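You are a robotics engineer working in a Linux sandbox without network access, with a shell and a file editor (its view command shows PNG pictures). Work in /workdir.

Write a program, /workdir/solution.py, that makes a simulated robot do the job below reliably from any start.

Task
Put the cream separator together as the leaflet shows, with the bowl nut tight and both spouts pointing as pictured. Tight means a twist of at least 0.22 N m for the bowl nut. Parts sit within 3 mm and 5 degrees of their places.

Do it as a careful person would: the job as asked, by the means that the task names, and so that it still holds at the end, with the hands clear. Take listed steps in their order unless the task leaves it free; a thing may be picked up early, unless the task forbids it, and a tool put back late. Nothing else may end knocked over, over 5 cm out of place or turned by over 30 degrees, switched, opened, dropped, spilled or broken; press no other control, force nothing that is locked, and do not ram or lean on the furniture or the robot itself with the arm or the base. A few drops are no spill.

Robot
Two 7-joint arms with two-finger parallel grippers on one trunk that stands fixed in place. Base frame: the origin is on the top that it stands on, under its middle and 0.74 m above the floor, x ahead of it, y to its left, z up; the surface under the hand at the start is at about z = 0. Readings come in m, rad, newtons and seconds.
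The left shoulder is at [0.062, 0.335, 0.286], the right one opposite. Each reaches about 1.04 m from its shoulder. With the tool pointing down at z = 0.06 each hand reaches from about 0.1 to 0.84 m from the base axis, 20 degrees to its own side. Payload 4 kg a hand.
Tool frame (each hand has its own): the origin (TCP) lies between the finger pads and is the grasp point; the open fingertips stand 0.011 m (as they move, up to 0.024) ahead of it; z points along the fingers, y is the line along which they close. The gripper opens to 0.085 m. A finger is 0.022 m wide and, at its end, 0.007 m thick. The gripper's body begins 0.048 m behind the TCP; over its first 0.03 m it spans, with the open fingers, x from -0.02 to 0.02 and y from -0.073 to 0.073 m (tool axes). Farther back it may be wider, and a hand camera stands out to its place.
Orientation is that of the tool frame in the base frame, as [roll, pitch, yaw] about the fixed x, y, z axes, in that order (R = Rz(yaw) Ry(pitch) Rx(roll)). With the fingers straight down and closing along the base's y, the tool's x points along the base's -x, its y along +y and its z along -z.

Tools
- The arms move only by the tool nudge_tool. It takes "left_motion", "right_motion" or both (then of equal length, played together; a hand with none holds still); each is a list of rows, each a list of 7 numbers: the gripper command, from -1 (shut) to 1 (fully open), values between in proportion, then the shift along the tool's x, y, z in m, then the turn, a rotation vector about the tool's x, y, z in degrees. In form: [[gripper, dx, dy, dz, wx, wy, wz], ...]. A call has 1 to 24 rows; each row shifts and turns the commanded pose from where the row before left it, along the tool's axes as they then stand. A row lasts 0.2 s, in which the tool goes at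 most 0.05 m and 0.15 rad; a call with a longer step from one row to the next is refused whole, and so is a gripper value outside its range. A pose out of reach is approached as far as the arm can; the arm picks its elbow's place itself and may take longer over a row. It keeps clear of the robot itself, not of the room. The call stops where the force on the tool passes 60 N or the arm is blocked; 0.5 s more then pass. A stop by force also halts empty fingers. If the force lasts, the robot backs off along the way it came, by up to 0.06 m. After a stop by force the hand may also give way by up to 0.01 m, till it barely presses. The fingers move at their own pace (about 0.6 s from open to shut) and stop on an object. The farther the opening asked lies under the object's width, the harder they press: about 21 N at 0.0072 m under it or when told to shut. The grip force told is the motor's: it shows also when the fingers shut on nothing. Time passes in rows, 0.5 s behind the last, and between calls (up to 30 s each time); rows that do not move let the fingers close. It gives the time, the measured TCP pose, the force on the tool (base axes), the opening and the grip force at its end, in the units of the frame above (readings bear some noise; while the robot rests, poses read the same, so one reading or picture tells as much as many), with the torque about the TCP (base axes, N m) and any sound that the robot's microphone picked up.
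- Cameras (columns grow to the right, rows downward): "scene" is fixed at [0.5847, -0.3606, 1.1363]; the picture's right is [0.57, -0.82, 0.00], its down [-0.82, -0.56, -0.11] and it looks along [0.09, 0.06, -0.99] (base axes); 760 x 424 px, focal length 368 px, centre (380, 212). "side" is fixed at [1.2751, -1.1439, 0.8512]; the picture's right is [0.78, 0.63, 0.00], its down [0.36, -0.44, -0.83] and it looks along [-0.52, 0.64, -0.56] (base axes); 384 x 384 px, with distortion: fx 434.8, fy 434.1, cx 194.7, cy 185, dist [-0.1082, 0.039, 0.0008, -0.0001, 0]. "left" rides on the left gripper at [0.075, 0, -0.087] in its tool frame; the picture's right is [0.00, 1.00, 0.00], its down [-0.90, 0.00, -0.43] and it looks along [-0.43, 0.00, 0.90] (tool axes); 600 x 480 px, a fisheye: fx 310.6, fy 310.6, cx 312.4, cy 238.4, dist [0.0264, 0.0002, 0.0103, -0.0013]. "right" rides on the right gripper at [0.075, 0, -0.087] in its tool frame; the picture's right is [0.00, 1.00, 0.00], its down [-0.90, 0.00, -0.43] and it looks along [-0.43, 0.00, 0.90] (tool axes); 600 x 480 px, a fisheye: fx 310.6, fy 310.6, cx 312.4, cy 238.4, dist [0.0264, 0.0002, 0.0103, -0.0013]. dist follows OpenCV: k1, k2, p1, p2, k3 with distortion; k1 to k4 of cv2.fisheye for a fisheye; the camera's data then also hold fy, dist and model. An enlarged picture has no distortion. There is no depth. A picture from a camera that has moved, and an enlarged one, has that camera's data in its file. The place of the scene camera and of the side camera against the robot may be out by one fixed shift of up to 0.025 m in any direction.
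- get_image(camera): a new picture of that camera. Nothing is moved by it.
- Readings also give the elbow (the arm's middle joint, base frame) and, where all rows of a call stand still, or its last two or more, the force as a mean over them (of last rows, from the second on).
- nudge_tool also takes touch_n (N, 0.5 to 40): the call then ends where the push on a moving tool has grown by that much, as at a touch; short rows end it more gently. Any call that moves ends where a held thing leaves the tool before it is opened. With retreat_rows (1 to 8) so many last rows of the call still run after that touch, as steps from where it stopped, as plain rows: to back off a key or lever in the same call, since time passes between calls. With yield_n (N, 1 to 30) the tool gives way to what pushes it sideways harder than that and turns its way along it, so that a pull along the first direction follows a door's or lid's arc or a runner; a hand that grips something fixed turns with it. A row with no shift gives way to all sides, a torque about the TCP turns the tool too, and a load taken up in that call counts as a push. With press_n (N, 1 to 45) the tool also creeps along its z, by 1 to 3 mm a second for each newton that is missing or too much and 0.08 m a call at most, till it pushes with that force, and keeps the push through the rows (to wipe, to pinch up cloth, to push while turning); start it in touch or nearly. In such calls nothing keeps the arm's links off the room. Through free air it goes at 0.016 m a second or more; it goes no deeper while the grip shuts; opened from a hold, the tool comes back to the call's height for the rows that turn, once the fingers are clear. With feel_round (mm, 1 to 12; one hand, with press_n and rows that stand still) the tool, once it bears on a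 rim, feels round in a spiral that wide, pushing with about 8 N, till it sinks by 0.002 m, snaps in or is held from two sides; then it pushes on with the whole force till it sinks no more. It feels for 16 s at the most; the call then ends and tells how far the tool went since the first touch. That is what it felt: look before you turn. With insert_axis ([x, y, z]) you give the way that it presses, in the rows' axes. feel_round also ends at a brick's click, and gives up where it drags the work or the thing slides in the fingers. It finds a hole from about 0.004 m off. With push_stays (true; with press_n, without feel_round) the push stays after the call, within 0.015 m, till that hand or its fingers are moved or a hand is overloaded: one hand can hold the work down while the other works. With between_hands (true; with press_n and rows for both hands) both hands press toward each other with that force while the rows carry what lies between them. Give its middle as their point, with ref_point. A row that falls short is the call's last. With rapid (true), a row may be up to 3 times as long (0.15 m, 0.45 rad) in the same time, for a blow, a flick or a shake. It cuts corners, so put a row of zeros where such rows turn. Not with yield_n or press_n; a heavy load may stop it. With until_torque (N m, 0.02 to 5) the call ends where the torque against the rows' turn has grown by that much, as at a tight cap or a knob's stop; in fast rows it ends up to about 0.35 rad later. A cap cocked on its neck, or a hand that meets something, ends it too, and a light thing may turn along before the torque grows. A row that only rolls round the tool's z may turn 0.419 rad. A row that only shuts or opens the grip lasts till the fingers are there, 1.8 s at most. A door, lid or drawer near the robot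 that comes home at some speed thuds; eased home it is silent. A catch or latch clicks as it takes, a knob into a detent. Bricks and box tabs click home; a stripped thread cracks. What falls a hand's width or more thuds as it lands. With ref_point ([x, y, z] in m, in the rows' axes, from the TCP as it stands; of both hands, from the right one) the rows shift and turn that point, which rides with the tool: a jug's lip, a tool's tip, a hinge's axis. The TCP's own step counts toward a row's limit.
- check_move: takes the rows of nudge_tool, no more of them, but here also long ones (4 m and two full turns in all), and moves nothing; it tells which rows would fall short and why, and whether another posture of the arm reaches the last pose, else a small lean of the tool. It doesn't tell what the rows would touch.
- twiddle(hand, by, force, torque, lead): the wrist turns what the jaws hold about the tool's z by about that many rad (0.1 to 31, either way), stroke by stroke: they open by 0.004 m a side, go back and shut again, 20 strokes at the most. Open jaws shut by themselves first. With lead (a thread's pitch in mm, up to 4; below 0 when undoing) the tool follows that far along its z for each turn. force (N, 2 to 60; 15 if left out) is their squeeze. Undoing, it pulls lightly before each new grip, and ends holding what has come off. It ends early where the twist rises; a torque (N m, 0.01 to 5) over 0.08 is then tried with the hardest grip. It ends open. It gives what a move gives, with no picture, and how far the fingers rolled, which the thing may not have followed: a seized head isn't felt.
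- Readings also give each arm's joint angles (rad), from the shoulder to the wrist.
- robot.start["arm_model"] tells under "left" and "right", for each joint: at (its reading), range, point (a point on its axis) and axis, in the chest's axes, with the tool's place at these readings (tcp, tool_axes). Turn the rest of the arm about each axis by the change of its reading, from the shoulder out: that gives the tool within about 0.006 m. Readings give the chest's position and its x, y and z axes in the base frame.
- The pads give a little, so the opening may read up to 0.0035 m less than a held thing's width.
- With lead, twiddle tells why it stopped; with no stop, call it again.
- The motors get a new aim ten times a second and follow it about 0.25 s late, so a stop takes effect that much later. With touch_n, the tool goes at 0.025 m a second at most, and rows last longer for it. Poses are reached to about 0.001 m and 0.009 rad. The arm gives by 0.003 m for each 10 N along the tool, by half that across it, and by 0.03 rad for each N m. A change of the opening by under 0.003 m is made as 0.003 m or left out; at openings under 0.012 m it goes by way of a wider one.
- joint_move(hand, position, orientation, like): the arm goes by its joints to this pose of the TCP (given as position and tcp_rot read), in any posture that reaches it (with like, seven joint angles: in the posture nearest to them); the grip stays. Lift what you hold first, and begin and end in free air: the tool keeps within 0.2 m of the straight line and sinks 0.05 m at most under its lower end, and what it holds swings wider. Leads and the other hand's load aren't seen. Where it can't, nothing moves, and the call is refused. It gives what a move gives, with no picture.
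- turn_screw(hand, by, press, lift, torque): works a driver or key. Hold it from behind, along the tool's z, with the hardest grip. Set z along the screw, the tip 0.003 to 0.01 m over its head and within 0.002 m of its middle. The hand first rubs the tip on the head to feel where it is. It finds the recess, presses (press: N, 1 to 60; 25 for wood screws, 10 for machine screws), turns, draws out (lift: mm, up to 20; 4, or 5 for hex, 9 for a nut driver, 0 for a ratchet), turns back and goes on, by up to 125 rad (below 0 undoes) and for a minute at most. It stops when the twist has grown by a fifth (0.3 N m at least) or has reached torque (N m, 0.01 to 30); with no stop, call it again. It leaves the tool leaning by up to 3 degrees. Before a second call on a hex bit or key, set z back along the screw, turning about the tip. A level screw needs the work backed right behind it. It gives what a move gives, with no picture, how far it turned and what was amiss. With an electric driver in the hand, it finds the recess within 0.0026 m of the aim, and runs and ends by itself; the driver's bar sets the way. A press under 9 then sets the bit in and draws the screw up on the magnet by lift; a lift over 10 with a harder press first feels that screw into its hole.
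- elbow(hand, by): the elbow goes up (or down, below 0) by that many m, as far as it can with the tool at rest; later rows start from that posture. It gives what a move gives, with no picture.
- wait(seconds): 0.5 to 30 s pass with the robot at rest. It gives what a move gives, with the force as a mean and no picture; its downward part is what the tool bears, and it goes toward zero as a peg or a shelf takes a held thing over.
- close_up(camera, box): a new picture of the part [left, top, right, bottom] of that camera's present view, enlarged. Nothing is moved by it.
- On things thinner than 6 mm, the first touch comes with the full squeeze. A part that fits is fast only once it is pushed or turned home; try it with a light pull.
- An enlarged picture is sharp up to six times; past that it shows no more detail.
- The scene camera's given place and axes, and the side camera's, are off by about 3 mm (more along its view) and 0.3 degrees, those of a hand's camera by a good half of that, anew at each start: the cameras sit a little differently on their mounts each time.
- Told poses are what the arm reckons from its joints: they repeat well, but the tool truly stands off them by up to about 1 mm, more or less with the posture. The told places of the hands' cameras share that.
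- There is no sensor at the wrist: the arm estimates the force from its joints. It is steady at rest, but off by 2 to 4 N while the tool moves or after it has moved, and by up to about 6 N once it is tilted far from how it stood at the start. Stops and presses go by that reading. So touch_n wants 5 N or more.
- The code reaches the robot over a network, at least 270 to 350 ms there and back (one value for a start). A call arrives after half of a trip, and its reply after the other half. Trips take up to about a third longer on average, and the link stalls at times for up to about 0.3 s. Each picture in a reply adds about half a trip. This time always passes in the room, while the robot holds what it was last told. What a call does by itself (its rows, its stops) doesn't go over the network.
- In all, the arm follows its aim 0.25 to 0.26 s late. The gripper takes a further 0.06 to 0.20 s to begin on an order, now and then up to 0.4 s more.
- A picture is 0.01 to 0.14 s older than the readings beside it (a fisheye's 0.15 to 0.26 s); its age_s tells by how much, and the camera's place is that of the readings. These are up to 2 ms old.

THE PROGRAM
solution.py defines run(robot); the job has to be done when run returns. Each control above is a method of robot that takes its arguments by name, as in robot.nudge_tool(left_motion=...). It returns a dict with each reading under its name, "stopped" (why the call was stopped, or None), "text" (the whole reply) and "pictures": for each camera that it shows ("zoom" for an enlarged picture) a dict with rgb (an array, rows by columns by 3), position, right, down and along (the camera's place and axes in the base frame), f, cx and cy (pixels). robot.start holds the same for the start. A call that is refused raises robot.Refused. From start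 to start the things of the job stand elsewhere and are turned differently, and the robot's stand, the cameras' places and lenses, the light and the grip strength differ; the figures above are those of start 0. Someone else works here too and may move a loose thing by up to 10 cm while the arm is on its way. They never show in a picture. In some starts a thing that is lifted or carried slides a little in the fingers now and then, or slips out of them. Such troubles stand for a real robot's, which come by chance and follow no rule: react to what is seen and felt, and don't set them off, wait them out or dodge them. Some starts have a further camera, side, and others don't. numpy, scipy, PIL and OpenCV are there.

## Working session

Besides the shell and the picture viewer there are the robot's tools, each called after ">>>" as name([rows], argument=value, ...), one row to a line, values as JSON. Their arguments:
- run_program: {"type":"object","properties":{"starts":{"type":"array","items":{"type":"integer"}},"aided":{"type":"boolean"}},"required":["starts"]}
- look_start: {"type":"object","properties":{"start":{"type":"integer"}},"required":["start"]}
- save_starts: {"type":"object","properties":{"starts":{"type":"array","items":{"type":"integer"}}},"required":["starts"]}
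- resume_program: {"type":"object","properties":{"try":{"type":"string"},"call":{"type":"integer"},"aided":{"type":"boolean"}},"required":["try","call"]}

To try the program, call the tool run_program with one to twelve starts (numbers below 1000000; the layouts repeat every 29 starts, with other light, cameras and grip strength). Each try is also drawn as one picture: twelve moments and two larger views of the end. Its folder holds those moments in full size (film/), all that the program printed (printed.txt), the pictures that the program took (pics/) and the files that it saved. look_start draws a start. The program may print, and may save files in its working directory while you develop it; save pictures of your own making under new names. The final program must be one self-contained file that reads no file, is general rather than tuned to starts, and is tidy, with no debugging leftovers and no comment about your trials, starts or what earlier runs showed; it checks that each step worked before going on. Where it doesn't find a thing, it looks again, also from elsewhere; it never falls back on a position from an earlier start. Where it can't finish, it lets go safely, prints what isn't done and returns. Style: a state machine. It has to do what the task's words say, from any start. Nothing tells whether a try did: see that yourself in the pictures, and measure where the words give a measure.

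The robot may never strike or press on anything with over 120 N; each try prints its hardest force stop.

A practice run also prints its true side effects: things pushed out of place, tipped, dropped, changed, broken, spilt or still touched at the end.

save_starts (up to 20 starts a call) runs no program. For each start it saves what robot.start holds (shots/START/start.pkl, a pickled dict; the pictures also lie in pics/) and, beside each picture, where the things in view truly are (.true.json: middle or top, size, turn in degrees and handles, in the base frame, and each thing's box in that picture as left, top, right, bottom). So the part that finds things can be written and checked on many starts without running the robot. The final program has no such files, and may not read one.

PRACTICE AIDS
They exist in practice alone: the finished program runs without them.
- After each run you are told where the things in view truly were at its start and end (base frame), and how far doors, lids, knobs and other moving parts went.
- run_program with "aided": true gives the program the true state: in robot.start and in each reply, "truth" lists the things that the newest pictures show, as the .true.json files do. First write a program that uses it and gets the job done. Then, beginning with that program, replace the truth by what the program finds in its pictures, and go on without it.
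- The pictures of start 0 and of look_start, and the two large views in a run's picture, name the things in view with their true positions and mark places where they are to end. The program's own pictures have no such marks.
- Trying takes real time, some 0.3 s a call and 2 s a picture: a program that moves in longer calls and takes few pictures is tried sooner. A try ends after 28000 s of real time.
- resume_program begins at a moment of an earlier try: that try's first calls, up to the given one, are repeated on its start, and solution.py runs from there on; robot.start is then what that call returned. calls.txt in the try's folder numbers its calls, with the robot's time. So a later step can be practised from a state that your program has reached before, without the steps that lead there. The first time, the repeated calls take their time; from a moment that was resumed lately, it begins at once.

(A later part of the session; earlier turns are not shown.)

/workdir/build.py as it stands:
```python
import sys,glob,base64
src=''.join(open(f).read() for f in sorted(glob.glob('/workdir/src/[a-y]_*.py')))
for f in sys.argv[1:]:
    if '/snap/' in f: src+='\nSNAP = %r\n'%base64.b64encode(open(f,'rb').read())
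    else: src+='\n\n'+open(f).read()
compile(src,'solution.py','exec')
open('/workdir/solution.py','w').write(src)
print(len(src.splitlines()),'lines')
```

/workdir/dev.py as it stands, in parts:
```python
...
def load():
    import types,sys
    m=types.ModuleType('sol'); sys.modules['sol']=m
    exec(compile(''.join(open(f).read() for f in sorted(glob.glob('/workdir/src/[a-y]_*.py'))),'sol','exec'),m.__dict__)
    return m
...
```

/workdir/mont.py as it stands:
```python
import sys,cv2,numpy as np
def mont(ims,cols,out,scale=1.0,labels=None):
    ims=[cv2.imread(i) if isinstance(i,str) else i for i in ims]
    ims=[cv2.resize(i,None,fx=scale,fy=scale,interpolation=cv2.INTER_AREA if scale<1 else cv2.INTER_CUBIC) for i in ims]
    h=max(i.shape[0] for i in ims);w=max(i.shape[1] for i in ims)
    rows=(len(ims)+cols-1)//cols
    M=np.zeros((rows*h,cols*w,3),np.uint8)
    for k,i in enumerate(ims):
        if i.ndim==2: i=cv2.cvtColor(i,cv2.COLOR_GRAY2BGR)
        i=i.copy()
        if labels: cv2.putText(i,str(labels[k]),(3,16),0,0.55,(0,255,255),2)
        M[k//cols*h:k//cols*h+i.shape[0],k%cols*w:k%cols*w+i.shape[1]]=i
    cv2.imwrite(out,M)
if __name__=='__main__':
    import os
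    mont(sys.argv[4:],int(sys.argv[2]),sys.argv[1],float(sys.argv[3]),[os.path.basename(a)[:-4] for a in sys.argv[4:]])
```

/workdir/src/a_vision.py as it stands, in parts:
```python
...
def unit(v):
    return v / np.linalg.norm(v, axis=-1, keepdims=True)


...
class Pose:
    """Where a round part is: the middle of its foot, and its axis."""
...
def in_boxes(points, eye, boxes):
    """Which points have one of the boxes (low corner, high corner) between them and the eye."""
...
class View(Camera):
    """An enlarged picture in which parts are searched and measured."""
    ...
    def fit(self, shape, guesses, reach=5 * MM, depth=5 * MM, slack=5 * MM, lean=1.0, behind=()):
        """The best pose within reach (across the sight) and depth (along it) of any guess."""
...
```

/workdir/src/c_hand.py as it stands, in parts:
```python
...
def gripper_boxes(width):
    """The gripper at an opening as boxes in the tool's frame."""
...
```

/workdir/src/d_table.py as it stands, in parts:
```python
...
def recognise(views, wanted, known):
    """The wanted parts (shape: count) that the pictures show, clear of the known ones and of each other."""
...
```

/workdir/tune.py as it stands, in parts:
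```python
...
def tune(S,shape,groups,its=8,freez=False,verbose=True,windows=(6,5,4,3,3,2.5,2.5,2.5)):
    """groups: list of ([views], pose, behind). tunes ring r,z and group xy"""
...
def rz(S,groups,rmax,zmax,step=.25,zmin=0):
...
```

View /workdir/runs/025_start1/film.png

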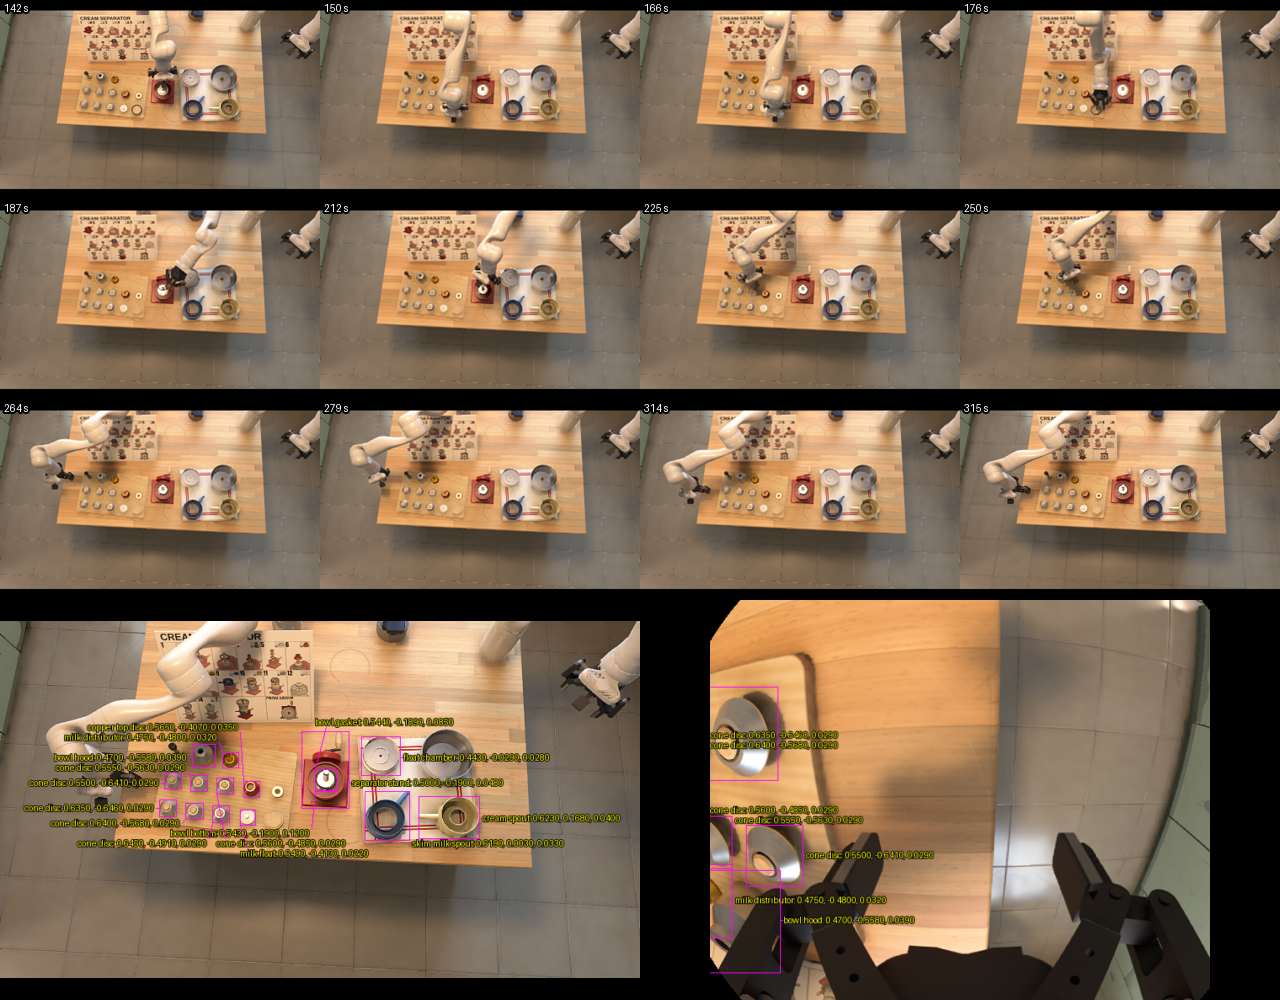

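```bash
cd /workdir; python3 build.py x/debug.py; cat > lg.sh <<'EOF'
#!/bin/bash
d=${1:-$(ls -d /workdir/runs/* | tail -1)}
grep -v -e '->' -e 'force on the tool changed' $d/log.txt | cut -c1-${2:-300}; tail -3 $d/printed.txt
EOF
chmod +x lg.sh
```

```text
1263 lines
```

>>> run_program(starts=[1])

```text
start 1: the program ran to its end; ended at 1053 s after 481 calls; force stops 0; side effects: none; picture: runs/026_start1/film.png
truly, at the start (base frame, m): separator stand middle [0.5, -0.19, 0.048], turned 90.0 degrees; bowl bottom middle [0.48, -0.402, 0.054], turned 86.0 degrees; bowl gasket middle [0.654, -0.335, 0.024], turned 86.0 degrees; milk distributor middle [0.475, -0.48, 0.032], turned 86.0 degrees; cone disc middle [0.555, -0.563, 0.029], turned 86.0 degrees; cone disc middle [0.55, -0.641, 0.029], turned 86.0 degrees; cone disc middle [0.56, -0.485, 0.029], turned 86.0 degrees; cone disc middle [0.635, -0.646, 0.029], turned 86.0 degrees; cone disc middle [0.64, -0.568, 0.029], turned 86.0 degrees; cone disc middle [0.645, -0.491, 0.029], turned 86.0 degrees; copper top disc middle [0.565, -0.407, 0.035], turned 86.0 degrees; bowl hood middle [0.47, -0.558, 0.039], turned 86.0 degrees; skim milk spout middle [0.619, 0.003, 0.033], turned 143.0 degrees; cream spout middle [0.623, 0.168, 0.04], turned -90.0 degrees; float chamber middle [0.443, -0.029, 0.028], turned 95.0 degrees; milk float middle [0.649, -0.413, 0.022], turned 86.0 degrees
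truly, at the end (base frame, m): separator stand middle [0.5, -0.19, 0.048], turned 90.0 degrees; bowl bottom middle [0.543, -0.19, 0.12], turned 86.0 degrees; bowl gasket middle [0.543, -0.19, 0.085], turned 47.0 degrees; milk distributor middle [0.542, -0.19, 0.113], turned 83.0 degrees; cone disc middle [0.543, -0.19, 0.107], turned 81.0 degrees; cone disc middle [0.543, -0.19, 0.113], turned 81.0 degrees; cone disc middle [0.543, -0.19, 0.1], turned 85.0 degrees; cone disc middle [0.542, -0.189, 0.116], turned 81.0 degrees; cone disc middle [0.543, -0.19, 0.11], turned 81.0 degrees; cone disc middle [0.543, -0.19, 0.103], turned 81.0 degrees; copper top disc middle [0.542, -0.189, 0.126], turned 82.0 degrees; bowl hood middle [0.543, -0.189, 0.116], turned 82.0 degrees; skim milk spout middle [0.557, -0.21, 0.097], turned -55.0 degrees; cream spout middle [0.559, -0.171, 0.142], turned 51.0 degrees; float chamber middle [0.544, -0.189, 0.182], turned 92.0 degrees; milk float middle [0.62, -0.407, 0.022], turned 87.0 degrees
Not done: float, tank, plug
```

```bash
cd /workdir; ./lg.sh "" 900
```

```text
[2]    TEXT nudge_tool as far as the arm can: row 3 (row 3: joint 6 at its end (1 is at the shoulder); short by 0.006 m and 0.0 rad) right_position: [0.4532, -0.4325, 0.4002] right_tcp_rot: [3.141, -0.00
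[31] mount [ 1.25  1.68  0.2   0.92 -1.03 -0.17] 0.19 stand [ 541.61 -188.69    0.03] 0.75
[33] measured bowl bottom [-0.3   1.9   0.07] [ 479.03 -400.74   10.  ] [0. 0.] 0.80
[33] grasp right 180 0 180
[41] gripped 16.00 [ 1.7 -1.9 -1.2]
[46] key -3.70 0.88 0.66 [ 0.52  0.64  0.18  1.58 -1.58  1.14 -1.03] [-0.25  0.65  0.38  1.51 -1.02  1.79 -0.74]
[50] guide [0.56 0.11 0.09] 0.74
[52] held [ 0.54 -1.45 -0.16] 0.63 0.78 16.00
[58] inserted True [ 0.67  0.23 -0.25] [ 0.2 -3.1 -0.3] [0.23 0.22 0.14]
[63] verify bowl bottom [ 0.23 -0.71  0.22] 0.28 0.77 0.00
[65] measured gasket [0.07 1.16 0.34] [ 653.32 -333.37   22.5 ] [0. 0.] 0.81
[65] grasp right 180 0 180
[74] loosen 60.80 [ 653.3 -335.7   43. ]
[75] loosen 60.80 [ 652.8 -342.1   38.7]
[78] measured gasket [-0.28  0.81 -0.57] [ 653.06 -338.56   21.44] [-0.49 -7.5 ] 0.75
[78] grasp right 180 -1 145
[87] gripped 4.50 [-0.1 -2.6  9.3]
[90] guide [-0.64 -1.12 -2.22] 0.47
[92] held [ 1.43  0.18 -0.46] 4.19 0.79 4.50
[103] inserted False [-0.65 -0.67 10.01] [-0.6 -1.9  2.6] [0.05 0.12 0.41]
[108] verify gasket [-0.19 -0.66  0.35] 0.96 0.77 0.00
[110] measured distributor [-0.64  1.81 -0.04] [ 474.44 -478.37   10.  ] [0. 0.] 0.89
[110] grasp right 210 0 210
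[114] gripped 21.80 [-1.2 -0.4  1.2]
[117] guide [-0.65  0.26  0.04] 0.72
[119] held [-0.42 -1.25  0.78] 0.16 0.96 21.80
[127] inserted True [ 0.41 -0.18 -0.74] [-0.4 -2.2  0.8] [ 0.18 -0.19  0.21]
[132] verify distributor [ 0.29 -0.21 -1.26] 0.03 0.96 0.00
[134] measured cone disc 1 [-0.46  1.79 -0.3 ] [ 559.12 -483.42   22.5 ] [0. 0.] 0.91
[134] grasp right 210 0 210
[141] gripped 48.60 [ 0.  -2.   0.2]
[144] guide [0.27 0.05 0.18] 0.70
[146] held [-0.49 -1.26 -0.85] 2.59 0.90 48.60
[154] inserted True [1.01 0.89 2.68] [-1.  -1.7  2.3] [ 0.17 -0.1   0.22]
[159] verify cone disc 1 [0.98 0.33 1.63] 2.12 0.73 0.00
[161] measured cone disc 2 [-0.54  1.62 -0.08] [ 643.64 -488.5    22.5 ] [0. 0.] 0.94
[161] grasp right 180 0 180
[166] gripped 48.60 [-0.4 -0.4  3. ]
[169] guide [-0.04 -0.38 -0.39] 0.67
[171] held [ 0.4  -1.18 -0.18] 4.72 0.88 48.60
[178] inserted True [ 0.53 -0.17  0.78] [ 0.6 -1.5  2.4] [0.28 0.12 0.1 ]
[183] verify cone disc 2 [ 0.26 -1.    0.36] 0.18 0.84 0.00
[185] measured cone disc 3 [-0.45  2.03 -0.15] [ 554.36 -561.     22.5 ] [0. 0.] 0.97
[185] grasp right 180 0 180
[193] gripped 48.60 [ 0.4 -2.6 -0.1]
[196] guide [0.06 0.09 0.35] 0.65
[198] held [ 0.34 -0.85 -0.25] 0.87 0.95 48.60
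[209] inserted True [ 0.53 -0.16  1.14] [-0.6 -1.6  2.5] [ 0.13 -0.14  0.17]
[214] verify cone disc 3 [ 0.39 -0.63  0.61] 0.22 0.78 0.00
[216] measured cone disc 4 [-0.12  1.68 -0.06] [ 639.22 -566.43   22.5 ] [0. 0.] 0.90
[216] grasp right 180 0 180
[223] gripped 48.60 [ 0.  -0.6 -0.2]
[226] guide [-0.17  0.16 -0.02] 0.70
[228] held [ 0.51 -0.68 -0.08] 1.27 0.95 48.60
[239] inserted True [ 0.92 -0.31  1.3 ] [ 0.2 -1.5  1.3] [0.14 0.08 0.14]
[244] verify cone disc 4 [ 0.66 -0.82  1.  ] 0.18 0.83 0.00
[246] measured cone disc 5 [-0.39  1.91  0.01] [ 549.73 -638.84   22.5 ] [0. 0.] 0.91
[246] grasp right 180 0 180
[254] gripped 48.60 [-0.4 -1.5  1.9]
[258] guide [-0.24 -0.32 -0.13] 0.64
[260] held [-0.   -0.75  0.03] 0.76 0.95 48.60
[271] inserted True [0.31 0.84 1.91] [0.9 0.  1.9] [-0.23  0.09  0.21]
[276] verify cone disc 5 [0.54 0.26 1.37] 0.12 0.81 0.00
[278] measured cone disc 6 [-0.14  1.48  0.15] [ 634.56 -644.22   22.5 ] [0. 0.] 0.86
[278] grasp right 180 0 180
[285] gripped 48.60 [ 0.4 -1.8  0.3]
[289] guide [-0.04  0.05  0.07] 0.64
[291] held [ 0.04 -0.79  0.13] 0.80 0.94 48.60
[300] inserted True [ 0.45 -0.61  1.63] [-1.4 -1.   1.8] [ 0.13 -0.15  0.09]
[305] verify cone disc 6 [ 0.03 -0.25  1.07] 0.09 0.79 0.00
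[307] measured top disc [-0.41  1.95  0.19] [ 563.74 -405.57   22.5 ] [0. 0.] 0.95
[307] grasp right 180 0 180
[314] gripped 28.80 [ 0.8 -1.   0.8]
[317] guide [0.05 0.04 0.17] 0.60
[319] held [ 0.86 -0.88 -0.19] 0.77 0.88 28.80
[330] inserted True [ 0.36 -0.4   1.69] [ 0.7 -2.   1.8] [ 0.11 -0.03  0.08]
[335] verify top disc [-0.44 -0.67  1.61] 0.27 0.98 0.00
[337] measured hood [-0.06  1.46  0.44] [ 469.6  -556.02   10.  ] [0. 0.] 0.85
[337] grasp right 210 0 210
[346] gripped 60.20 [ 2.6 -0.8  2.4]
[349] guide [-0.17  0.12 -0.15] 0.73
[351] held [ 0.4  -1.16  0.25] 0.27 0.88 60.20
[357] inserted True [1.03 0.79 0.1 ] [ 0.7 -1.6  0.4] [0.1 0.1 0.1]
[362] verify hood [0.59 0.43 0.08] 0.54 0.82 0.00
[364] measured bowl nut [-0.06  1.74  0.12] [ 568.71 -327.85   10.  ] [0. 0.] 0.84
[364] grasp right 180 0 180
[370] gripped 33.90 [-0.9 -1.5 -1. ]
[373] guide [-0.02  0.05  0.43] 0.58
[375] held [-0.15 -0.92  0.3 ] 0.37 0.80 33.90
[379] inserted True [ 0.12 -0.44 11.62] [-0.3 -2.8  1.1] [ 0.29 -0.08  0.17]
[380] twiddle time: 757.8
left_position: [0.3982, 0.3995, 0.3621]
left_tcp_rot: [-3.14, 0.004, -0.78]
left_ft_force: [-0.7, -0.5, 0.2]
left_mean force: [-0.65, -0.43, 0.19]
left_wrist_torque: [0.09, -0.26, 0.08]
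left_width: 0.0851
left_grip_force: 0.1
left_joint angles: [0.141, 0.072, 0.377, 1.611, -0.023, 1.464, 1.018]
left_elbow: [0.093, 0.331, 0.705]
right_position: [0.5428, -0.1895, 0.1772]
right_tcp_rot: [3.131, -0.009, 2.964]
right_ft_force: [-0.9, -3.3, 2.0]
right_mean force: [-0.95, -3.36, 2.02]
right_wrist_torque: [0.3, -0.18, 0.07]
right_width: 0.0509
right_grip_force: 0.1
right_joint angles: [0.841, 0.74, 1.007, 1.525, -0.656, 1.246, -3.053]
right_elbow: [0.2579, -0.1211, 0.593]
chest position: [-0.0001, -0.0, 0.2858]
chest axes: [[1.0, 0.0, 0.0], [0.0, 1.0, 0.0], [0.0, 0.0, 1.0]]
fingers rolled: 15.882
strokes: 6 [ 1.42 -1.65  6.21]
[381] twiddle time: 817.6
left_position: [0.3982, 0.3995, 0.3621]
left_tcp_rot: [-3.14, 0.004, -0.78]
left_ft_force: [-0.5, -0.4, 0.2]
left_mean force: [-0.44, -0.47, 0.17]
left_wrist_torque: [0.09, -0.22, 0.09]
left_width: 0.0851
left_grip_force: 0.1
left_joint angles: [0.14, 0.072, 0.375, 1.611, -0.021, 1.464, 1.018]
left_elbow: [0.093, 0.331, 0.705]
right_position: [0.5425, -0.1898, 0.1733]
right_tcp_rot: [-3.138, -0.002, 2.967]
right_ft_force: [0.2, -1.7, -0.7]
right_mean force: [0.08, -1.96, -0.4]
right_wrist_torque: [0.06, -0.14, 0.0]
right_width: 0.0509
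right_grip_force: 0.0
right_joint angles: [0.853, 0.747, 1.012, 1.532, -0.653, 1.234, -3.054]
right_elbow: [0.257, -0.117, 0.5908]
chest position: [-0.0001, -0.0, 0.2858]
chest axes: [[1.0, 0.0, 0.0], [0.0, 1.0, 0.0], [0.0, 0.0, 1.0]]
fingers rolled: 12.566
strokes: 5 [ 1.24 -2.35  2.33]
[382]    STOP twiddle the twist at the wrist rose to the torque asked for
[382] twiddle time: 881.4
left_position: [0.3982, 0.3995, 0.3621]
left_tcp_rot: [-3.14, 0.004, -0.78]
left_ft_force: [-0.5, -0.5, 0.1]
left_mean force: [-0.45, -0.49, 0.0]
left_wrist_torque: [0.09, -0.22, 0.1]
left_width: 0.0851
left_grip_force: 0.1
left_joint angles: [0.14, 0.072, 0.375, 1.611, -0.021, 1.464, 1.018]
left_elbow: [0.093, 0.331, 0.705]
right_position: [0.5426, -0.1895, 0.171]
right_tcp_rot: [3.133, 0.003, -0.499]
right_ft_force: [1.1, -1.6, 0.2]
right_mean force: [1.1, -1.59, 0.16]
right_wrist_torque: [0.05, 0.05, -0.07]
right_width: 0.0506
right_grip_force: 0.3
right_joint angles: [0.415, 0.586, 0.213, 1.511, -0.129, 1.066, -0.672]
right_elbow: [0.2759, -0.2409, 0.6361]
chest position: [-0.0001, -0.0, 0.2858]
chest axes: [[1.0, 0.0, 0.0], [0.0, 1.0, 0.0], [0.0, 0.0, 1.0]]
fingers rolled: 9.564
strokes: 6
stopped: the twist at the wrist rose to the torque asked for [ 1.49 -0.29  0.02]
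[387] verify bowl nut [ 1.02 -0.46 -0.02] 0.77 0.89 0.00
[389] measured skim milk spout [-1.51  2.09 -1.47] [637.08 -11.39   8.  ] [-0.1   0.31] 0.74
[389] grasp right 15 -1 178.00
[400] gripped 4.50 [ 0.  -0.9  1. ]
[404] guide [-0.12 -0.45 -0.09] 0.50
[406] held [-1.06 -2.82 -0.89] 0.45 0.67 4.50
[414] inserted True [0.24 0.18 0.81] [ 0.7 -1.4  2.3] [0.08 0.13 0.25]
[419] verify skim milk spout [-0.25 -0.45 -0.37] 0.46 0.73 -54.50
[422] measured cream spout [ 0.15 -0.7   0.32] [623.64 191.27  10.  ] [0. 0.] 0.82
[422] grasp left 60 -1 204.75
[430] gripped 4.50 [0.3 0.5 0. ]
[433]    TEXT nudge_tool as far as the arm can: row 3 (row 3: joint 4 at its end (1 is at the shoulder); short by 0.005 m and 0.035 rad) right_position: [0.4797, -0.4998, 0.3594] right_tcp_rot: [-3.14, 0.0
[434] guide [-0.41 -0.64  3.02] 0.62
[436] held [-2.85 -3.38  1.7 ] 1.47 0.78 3.80
[442] inserted True [ 0.42 -0.36  1.64] [0.5 0.  1.4] [-0.05  0.02  0.15]
[448] verify cream spout [ 2.16  0.95 -0.58] 0.44 0.84 51.25
[450] measured float chamber [-1.28  1.36 -0.54] [441.69 -27.8   10.  ] [0. 0.] 0.73
[450] grasp right 180 -1 180
[457] gripped 3.80 [-0.9 -3.   1.1]
[460] guide [-0.04  0.08  0.03] 0.85
[462] held [-0.02 -1.55  2.41] 0.27 0.68 3.80
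[468] inserted True [-0.32  0.47  2.41] [ 0.4 -2.4  1.6] [0.2  0.15 0.22]
[473] verify float chamber [-0.25  0.71  2.37] 1.06 0.70 0.00
[475] measured float [0.06 1.68 0.34] [ 648.49 -410.83   10.  ] [0. 0.] 0.77
[475] grasp right 180 0 180
[481] gripped 0.00 [ 0.5 -2.3  0.1]
Not done: float, tank, plug
```

```bash
cd /workdir; ls -ld --time-style=full-iso runs/0{12,13,14,15,16,17,18,19,2}* | awk '{print $7,$9}' | cut -c1-8,19-; ls -l --time-style=full-iso runs/026_start1/snap | awk '{print $7,$9}' | sort -t' ' -k2 -n | awk 'NR%12==0' | cut -c1-8,19-; ls -l --time-style=full-iso runs/026_start1/pics/*.png | awk 'NR%8==0{print $7,$9}' | cut -c1-8,19-; nproc; uptime
```

```text
16:52:42 runs/012_start1
17:05:04 runs/013_start10
17:05:42 runs/013_start13
17:05:11 runs/013_start4
17:05:19 runs/013_start7
17:26:52 runs/014_start1
17:42:33 runs/015_start1
18:07:33 runs/016_start1
18:15:55 runs/017_start1
18:35:15 runs/018_start1
18:42:50 runs/019_start1
18:59:25 runs/020_start1
19:15:43 runs/021_start1
19:33:11 runs/022_start1
19:42:36 runs/023_start1
20:13:27 runs/024_start1
20:30:27 runs/025_start1
22:34:11 runs/026_start1
20:43:50 56_insert_0
20:50:51 96_insert_1
20:57:22 132_choose_3
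21:01:53 165_pick_4
21:07:17 202_insert_5
21:11:55 244_choose_7
21:16:52 284_pick_8
21:23:19 323_insert_9
21:31:19 362_choose_11
22:13:20 389_approach_12
22:22:28 434_align_13
22:30:16 471_verify_14
00:00:00 runs/026_start1/pics/011_zoom.png
00:00:00 runs/026_start1/pics/030_zoom.png
00:00:00 runs/026_start1/pics/067_zoom.png
00:00:00 runs/026_start1/pics/127_zoom.png
00:00:00 runs/026_start1/pics/160_zoom.png
00:00:00 runs/026_start1/pics/201_zoom.png
00:00:00 runs/026_start1/pics/245_zoom.png
00:00:00 runs/026_start1/pics/282_zoom.png
00:00:00 runs/026_start1/pics/330_zoom.png
00:00:00 runs/026_start1/pics/373_zoom.png
00:00:00 runs/026_start1/pics/407_zoom.png
00:00:00 runs/026_start1/pics/453_zoom.png
00:00:00 runs/026_start1/pics/493_zoom.png
00:00:00 runs/026_start1/pics/525_zoom.png
2
 22:37:22 up  7:31,  0 users,  load average: 0.00, 0.01, 0.00
```

View /workdir/runs/026_start1/film.png

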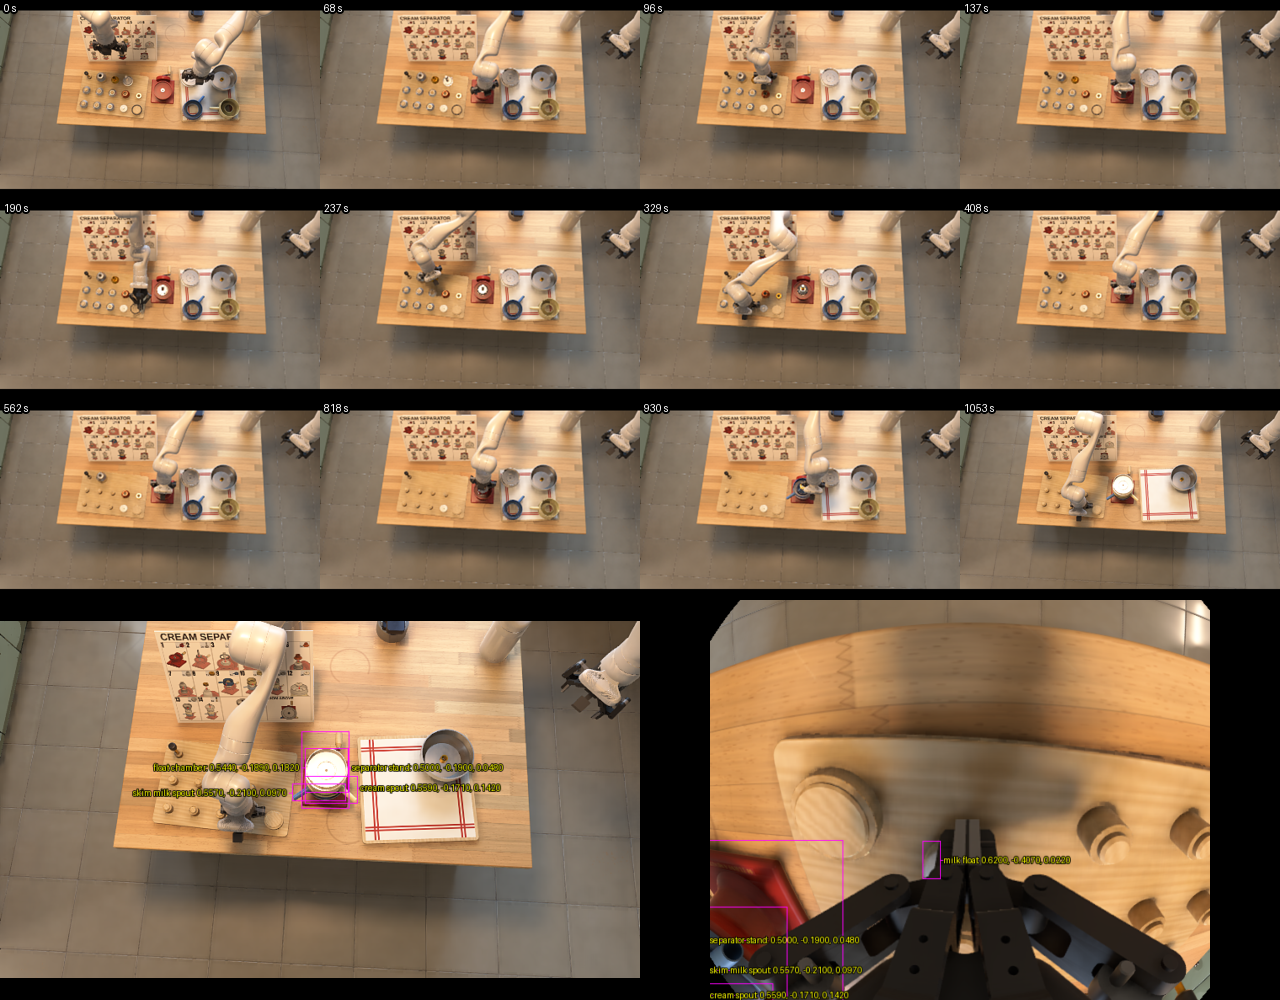

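```bash
cd /workdir; d=runs/026_start1; python3 mont.py v/g.png 5 0.62 $(ls $d/ov/*.jpg | tail -20); cat tune.py dev.py
```

```text
from dev import *
def tune(S,shape,groups,its=8,freez=False,verbose=True,windows=(6,5,4,3,3,2.5,2.5,2.5)):
    """groups: list of ([views], pose, behind). tunes ring r,z and group xy"""
    import copy
    rings=shape.rings.copy(); r0=rings.copy(); n=len(rings); feet=[g[1].foot.copy() for g in groups]
    for win in windows:
        A=[];b=[];cnt=np.zeros((n,2))
        for gi,(views,pose,behind) in enumerate(groups):
            for v in views:
                for k in range(n):
                    sh=copy.copy(shape); sh.rings=rings[k:k+1]; sh.walls=np.zeros((0,3))
                    P=S.Pose(feet[gi],pose.axis); pts,tg=v.edges_of(sh,P,behind)
                    if len(pts)<3: continue
                    uv,nr=v.normals(pts,tg); off=v.nearest_edges(uv,nr,win); ok=np.isfinite(off)
                    cnt[k]+=[(np.abs(off)<1.2).sum(),len(off)]
                    pts,uv,nr,off=pts[ok],uv[ok],nr[ok],off[ok]
                    if not len(pts): continue
                    rad=S.unit(pts-P.along(rings[k,1]))
                    d=lambda m:((v.pixels(pts+1e-5*m)-uv)*nr).sum(1)/1e-5*1e-3
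                    J=np.zeros((len(pts),2*n+3*len(groups)))
                    J[:,2*k]=d(rad);J[:,2*k+1]=d(pose.axis)
                    for j in range(3): J[:,2*n+3*gi+j]=d(np.eye(3)[j])
                    A.append(J);b.append(off)
        A=np.vstack(A);b=np.concatenate(b);x=np.zeros(A.shape[1])
        st=np.r_[np.full(2*n,1.0),np.tile([.01,.01,1 if freez else 1e5],len(groups))]
        for _ in range(5):
            w=1/(1+((b-A@x)/(.25*win))**2)
            x=np.linalg.solve(A.T@(A*w[:,None])+np.diag(st),A.T@(w*b))
        rings+=x[:2*n].reshape(n,2)*1e-3
        for gi in range(len(groups)): feet[gi]+=x[2*n+3*gi:2*n+3*gi+3]*1e-3
    if verbose: print('rings=['+', '.join('(%.1f, %.1f)'%tuple(r*1e3) for r in rings)+']',(cnt[:,0]/np.maximum(cnt[:,1],1)).round(2),cnt[:,1].astype(int))
    return rings,feet
def rz(S,groups,rmax,zmax,step=.25,zmin=0):
    rs=np.arange(1,rmax,step)*1e-3; zs=np.arange(zmin,zmax,step)*1e-3; t=np.linspace(0,2*np.pi,90,endpoint=False)
    M=np.zeros((len(zs),len(rs)));c=0
    for views,pose,_ in groups:
        for v in views:
            F=S.swing(S.UP,pose.axis)
            for i,z in enumerate(zs):
                loc=np.stack([rs[:,None]*np.cos(t),rs[:,None]*np.sin(t),np.full((len(rs),len(t)),z)],-1)
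                tg=np.broadcast_to(np.stack([-np.sin(t),np.cos(t),0*t],-1),loc.shape)
                uv,n=v.normals(pose.foot+loc.reshape(-1,3)@F.T,tg.reshape(-1,3)@F.T); uv=uv.reshape(len(rs),len(t),2); n=n.reshape(uv.shape)
                gx,gy=S.sample(v.gx,uv),S.sample(v.gy,uv)
                a=np.linalg.norm(gx*n[...,:1]+gy*n[...,1:],axis=-1)-2*np.linalg.norm(gy*n[...,:1]-gx*n[...,1:],axis=-1)
                M[i]+=(np.maximum(a,0)/(np.maximum(a,0)+.5)).mean(1)
            c+=1
    M/=c
    from scipy import ndimage
    pk=np.argwhere((M==ndimage.maximum_filter(M,(13,5)))&(M>.12)); pk=sorted(pk,key=lambda p:-M[tuple(p)])[:14]
    print([(round(float(rs[j]*1e3),1),round(float(zs[i]*1e3),1),round(float(M[i,j]),2)) for i,j in pk])
    return (np.clip(M[::-1]/M.max(),0,1)*255).astype(np.uint8)
import numpy as np, cv2, pickle, glob
np.set_printoptions(precision=2, suppress=True, linewidth=200)
def load():
    import types,sys
    m=types.ModuleType('sol'); sys.modules['sol']=m
    exec(compile(''.join(open(f).read() for f in sorted(glob.glob('/workdir/src/[a-y]_*.py'))),'sol','exec'),m.__dict__)
    return m
def overlay(S,view,items,k=1):
    im=cv2.resize(view.rgb[...,::-1],None,fx=k,fy=k,interpolation=cv2.INTER_CUBIC).copy()
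    for it in items:
        pts,tg=view.edges_of(*it) if isinstance(it[0],S.Shape) else it
        if len(pts)<3: continue
        uv,n=view.normals(pts,tg); off=view.nearest_edges(uv,n,2.5)
        for (u,v),o in zip(uv,off):
            cv2.circle(im,(int(((u+.5)*k-.5)*8),int(((v+.5)*k-.5)*8)),12,(0,255,0) if abs(o)<1.5 else (0,0,255),-1,cv2.LINE_AA,3)
    return im
```

View /workdir/v/g.png

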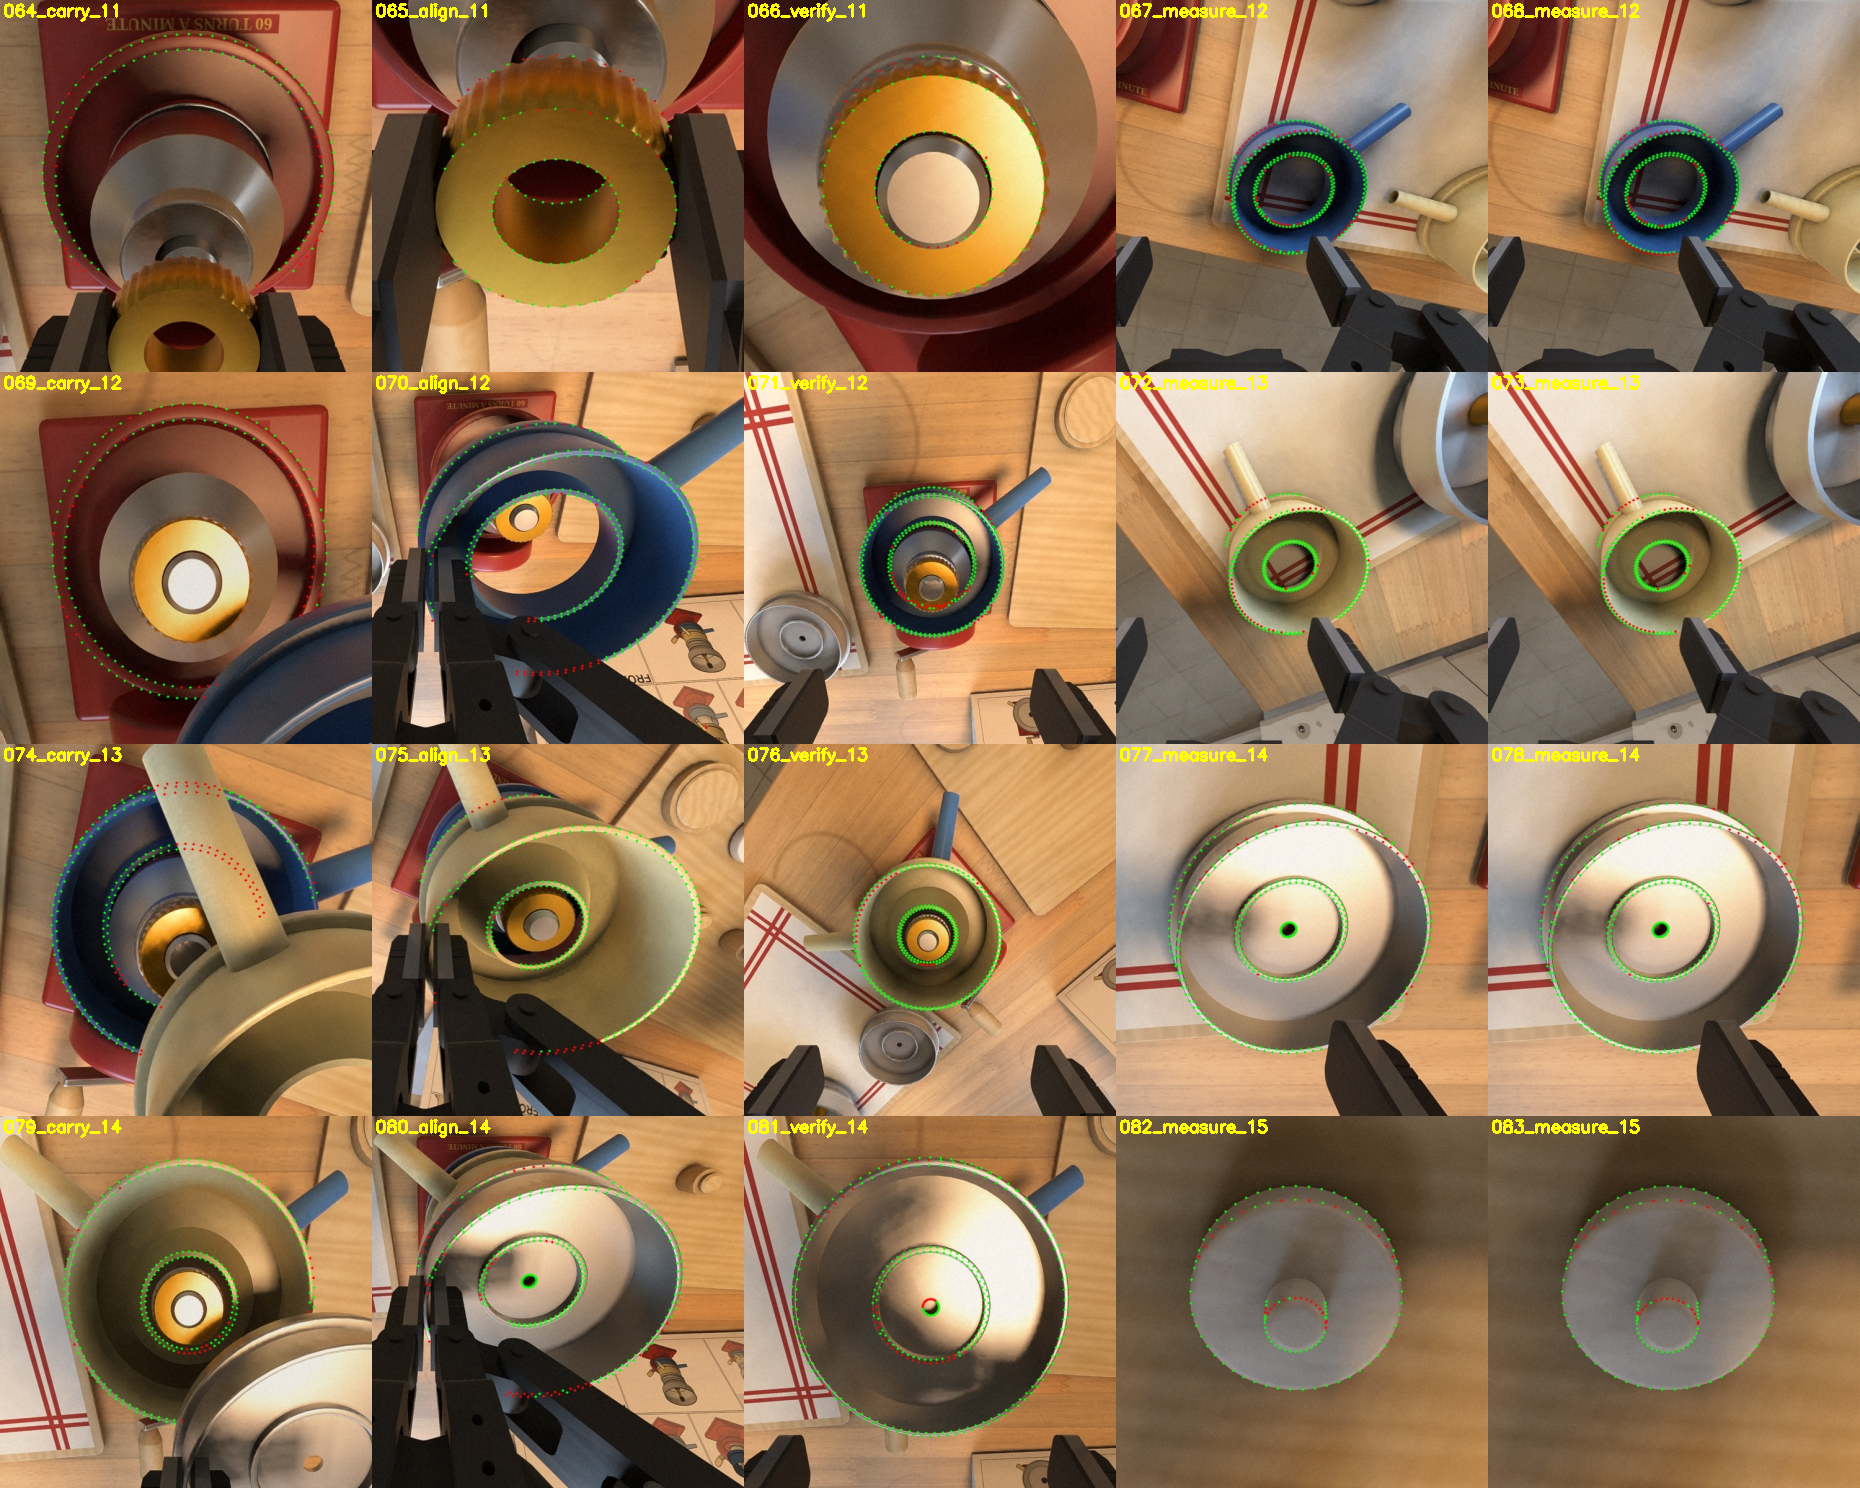

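```bash
cd /workdir; cat >> dev.py <<'EOF'
def rec(S,f):
    """a saved fit -> (view, pose, behind, record)"""
    r=pickle.load(open(f,'rb')); pic={**r['pic'],'rgb':cv2.imdecode(r['pic']['rgb'],1)}
    place,axes,w=r['hand']; boxes=S.gripper_boxes(w)[[0,1,2,4,5,6]]+np.array([-1.5e-3,1.5e-3])[:,None]
    v=S.View(pic,r['mount'],lambda p,e:S.in_boxes((p-place)@axes,(e-place)@axes,boxes))
    return v,S.Pose(*r['pose'],r['support']),[(getattr(S,n),S.Pose(f,a)) for n,f,a in r['behind']],r
EOF
cat > t10.py <<'EOF'
from tune import *
import copy
S=load(); d='runs/026_start1/ov/'
def G(n,z):
    v,p,b,r=rec(S,glob.glob(d+'%03d*.pkl'%n)[0]); sight=S.unit(p.foot-v.eye)
    foot=p.foot+sight*(z*1e-3-p.foot[2])/sight[2]
    return [v],S.Pose(foot),b
for name,items in (('SKIM',[(67,10),(71,73.6)]),('CREAM',[(72,10),(76,111.7),(79,111.7)]),('CHAMBER',[(77,10),(81,163.7)]),('FLOAT',[(82,10)])):
    sh=getattr(S,name); gs=[G(*i) for i in items]; print(name,(sh.rings*1e3).tolist())
    for g in gs: rz(S,[g],sh.radius*1e3+2,sh.height*1e3+3)
    rings,feet=tune(S,sh,gs); print([f*1e3 for f in feet])
    s2=copy.copy(sh); s2.rings=rings
    for g,f in zip(gs,feet):
        for s in (sh,s2):
            p=g[0][0].fit(s,[S.Pose(f)],lean=3,behind=g[2]); print('   ',(p.foot-f)*1e3,round(p.tilt,2),round(p.support,2),end='')
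        print()
EOF
python3 t10.py; cat t9.py | head -30
```

```text
SKIM [[51.7, 46.0], [53.6, 46.0], [34.7, 30.3], [32.8, 30.200000000000003], [57.5, 11.9]]
[(34.2, 30.5, 0.76), (51.3, 47.0, 0.65), (33.0, 33.0, 0.62), (53.5, 16.0, 0.43), (48.8, 30.8, 0.41), (49.8, 29.2, 0.4), (57.0, 7.2, 0.4), (52.0, 3.8, 0.39), (49.8, 35.2, 0.39), (56.8, 3.3, 0.39), (56.8, 38.5, 0.38), (56.5, 17.0, 0.37), (55.8, 40.5, 0.37), (56.5, 13.8, 0.36)]
[(51.3, 46.2, 0.74), (52.8, 42.2, 0.72), (52.8, 47.0, 0.69), (55.0, 37.5, 0.58), (34.5, 31.2, 0.5), (32.5, 37.5, 0.49), (32.8, 40.5, 0.48), (51.0, 12.5, 0.48), (30.2, 46.8, 0.48), (31.0, 44.8, 0.47), (52.2, 7.2, 0.47), (31.0, 42.8, 0.47), (36.8, 17.0, 0.43), (32.0, 20.0, 0.43)]
rings=[(51.5, 45.1), (53.3, 45.1), (34.6, 29.1), (32.8, 32.0), (57.1, 9.5)] [0.82 0.8  0.88 0.66 0.  ] [161 137 132 128   0]
[array([636.77, -11.55,  10.  ]), array([ 541.05, -188.74,   73.6 ])]
    [ 0.31  0.16 -1.99] 0.32 0.74    [ 0.13  0.07 -0.25] 0.2 0.74
    [-0.09 -0.18 -1.8 ] 0.44 0.74    [ 0.24 -0.11  0.11] 0.45 0.75
CREAM [[51.6, 60.2], [53.400000000000006, 60.2], [24.0, 34.8], [21.8, 34.6], [57.60000000000001, 2.0]]
[(21.8, 35.0, 0.78), (24.0, 35.2, 0.73), (23.0, 31.8, 0.68), (22.5, 38.2, 0.65), (51.8, 61.2, 0.63), (53.5, 60.8, 0.47), (19.0, 20.2, 0.43), (18.0, 16.8, 0.43), (53.0, 9.2, 0.43), (18.0, 23.2, 0.41), (21.0, 26.2, 0.41), (36.0, 12.0, 0.37), (14.5, 14.0, 0.36), (38.8, 6.8, 0.36)]
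[(21.5, 36.0, 0.83), (15.8, 50.2, 0.79), (6.5, 53.8, 0.75), (18.0, 40.8, 0.74), (8.0, 47.8, 0.72), (8.5, 50.5, 0.7), (23.0, 25.8, 0.65), (51.3, 61.0, 0.64), (52.5, 62.0, 0.62), (52.5, 57.2, 0.61), (18.8, 46.2, 0.61), (23.8, 35.5, 0.59), (22.0, 42.2, 0.58), (50.8, 13.8, 0.55)]
[(6.2, 59.0, 0.85), (8.0, 54.5, 0.83), (7.8, 48.5, 0.75), (15.0, 56.0, 0.69), (21.5, 36.5, 0.62), (23.5, 36.8, 0.52), (16.5, 46.5, 0.51), (22.0, 24.2, 0.46), (50.2, 62.8, 0.44), (21.0, 49.0, 0.41), (20.8, 50.8, 0.41), (24.8, 8.0, 0.4), (24.2, 21.8, 0.38), (17.0, 23.5, 0.38)]
rings=[(51.4, 59.4), (52.7, 61.0), (24.0, 33.8), (21.8, 33.7), (57.8, 0.1)] [0.72 0.68 0.91 0.97 0.73] [224 225 162 156  33]
[array([623.62, 191.74,  10.  ]), array([ 542.54, -188.65,  111.7 ]), array([ 542.36, -188.62,  111.7 ])]
    [ 0.24 -0.87  0.74] 0.46 0.8    [ 0.31 -0.6   1.48] 0.37 0.68
    [ 0.18  0.04 -1.45] 0.44 0.84    [ 0.06  0.3  -0.17] 0.42 0.85
    [ 0.39  0.32 -1.75] 0.76 0.85    [ 0.16  0.25 -0.12] 0.4 0.87
CHAMBER [[52.00000000000001, 35.50000000000001], [53.400000000000006, 36.00000000000001], [3.7, 11.0], [24.100000000000005, 15.2], [25.8, 15.100000000000001], [57.0, 13.9]]
[(4.0, 11.0, 0.85), (52.8, 34.2, 0.69), (51.8, 35.2, 0.63), (24.0, 15.0, 0.62), (25.2, 13.0, 0.61), (24.0, 9.5, 0.6), (26.2, 11.0, 0.59), (25.2, 7.2, 0.56), (23.0, 11.8, 0.52), (56.2, 29.2, 0.38), (52.8, 8.2, 0.36), (52.0, 3.8, 0.35), (57.0, 0.0, 0.32), (48.0, 12.0, 0.32)]
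[(51.3, 36.2, 0.71), (52.5, 34.0, 0.66), (23.0, 12.2, 0.6), (23.8, 15.0, 0.59), (25.2, 5.0, 0.55), (25.2, 10.8, 0.53), (4.0, 11.5, 0.5), (25.5, 14.5, 0.43), (25.8, 18.8, 0.42), (51.0, 11.5, 0.4), (51.8, 6.5, 0.34), (23.5, 22.5, 0.32), (1.5, 21.2, 0.31), (59.8, 22.5, 0.31)]
rings=[(52.0, 34.6), (53.1, 35.7), (3.8, 10.3), (24.0, 14.6), (25.8, 14.2), (56.6, 10.4)] [0.8  0.87 0.83 0.84 0.79 0.  ] [162 165  64 108 112   0]
[array([441.41, -27.94,  10.  ]), array([ 542.49, -187.67,  163.7 ])]
    [ 0.04 -0.06 -0.77] 0.32 0.77    [-0.14 -0.11 -0.2 ] 0.27 0.82
    [-0.11 -0.27 -1.11] 1.3 0.7    [-0.08 -0.36 -0.16] 1.91 0.74
FLOAT [[21.7, 11.0], [5.9, 22.0], [21.9, 3.0]]
[(21.8, 11.0, 0.46), (22.0, 3.0, 0.33), (23.5, 8.0, 0.3), (6.0, 12.8, 0.22), (6.0, 21.2, 0.21), (15.8, 20.2, 0.14), (14.8, 21.8, 0.13)]
rings=[(21.7, 11.2), (6.0, 21.6), (21.9, 3.2)] [0.71 0.48 0.96] [51 25 24]
[array([ 648.51, -410.83,   10.  ])]
    [-0.14 -0.01 -0.09] 0.73 0.75    [ 0.03 -0.02  0.04] 0.14 0.75
from tune import *; from mont import mont
S=load()
R,xy=pickle.load(open('geo3.pkl','rb'))
vs=[S.View(r['adj'],np.zeros(6)) for r in R if r['label']=='gasket']
m=rz(S,[(vs,S.Pose(np.array([*xy['gasket'],-.0006])),())],45,40)
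mont([v.rgb[...,::-1] for v in vs]+[cv2.resize(m,None,fx=3.3,fy=3.3)],3,'v/a.png',.8)
```

```bash
cd /workdir; free -m | head -2; cat /sys/fs/cgroup/memory.max 2>/dev/null; cat > t11.py <<'EOF'
from dev import *
import resource,time,json
S=load(); rss=lambda:resource.getrusage(resource.RUSAGE_SELF).ru_maxrss//1024
print('import',rss())
fs=sorted(glob.glob('runs/026_start1/pics/*_zoom.png'))[:10]
t=time.process_time()
views=[]
for f in fs:
    c=json.load(open(f[:-3]+'json')); c['rgb']=cv2.imread(f)[...,::-1].copy(); views.append(S.View(c,np.zeros(6)))
print('views',rss(),views[0].rgb.shape)
found=S.recognise(views,S.SHAPES,[])
print(len(found),'recognise',rss(),time.process_time()-t)
EOF
python3 t11.py; python3 - <<'EOF'
import re
L=[l.split() for l in open('/workdir/runs/026_start1/calls.txt')]
T={int(l[0]):float(l[1]) for l in L}; T[0]=0
from collections import defaultdict
tot=defaultdict(float);n=defaultdict(int)
for l in open('/workdir/runs/026_start1/log.txt'):
    m=re.match(r'\[(\d+)-(\d+)\] (\w+)\(',l)
    if m: tot[m[3]]+=T[int(m[2])]-T[int(m[1])]; n[m[3]]+=int(m[2])-int(m[1])
for k in tot: print(k,round(tot[k]),n[k])
EOF
```

```text
               total        used        free      shared  buff/cache   available
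Mem:            3984         353        3551          13         301        3631
import 82
views 198 (600, 600, 3)
19 recognise 943 40.734563642
prepare 8 3
survey 22 16
calibrate 53 12
choose 0 0
locate 79 35
approach 174 108
pick 54 31
read_socket 22 6
carry 86 34
align 105 82
insert 153 71
release 65 45
verify 37 31
loosen 6 4
tighten 188 3
give_up 0 0
```

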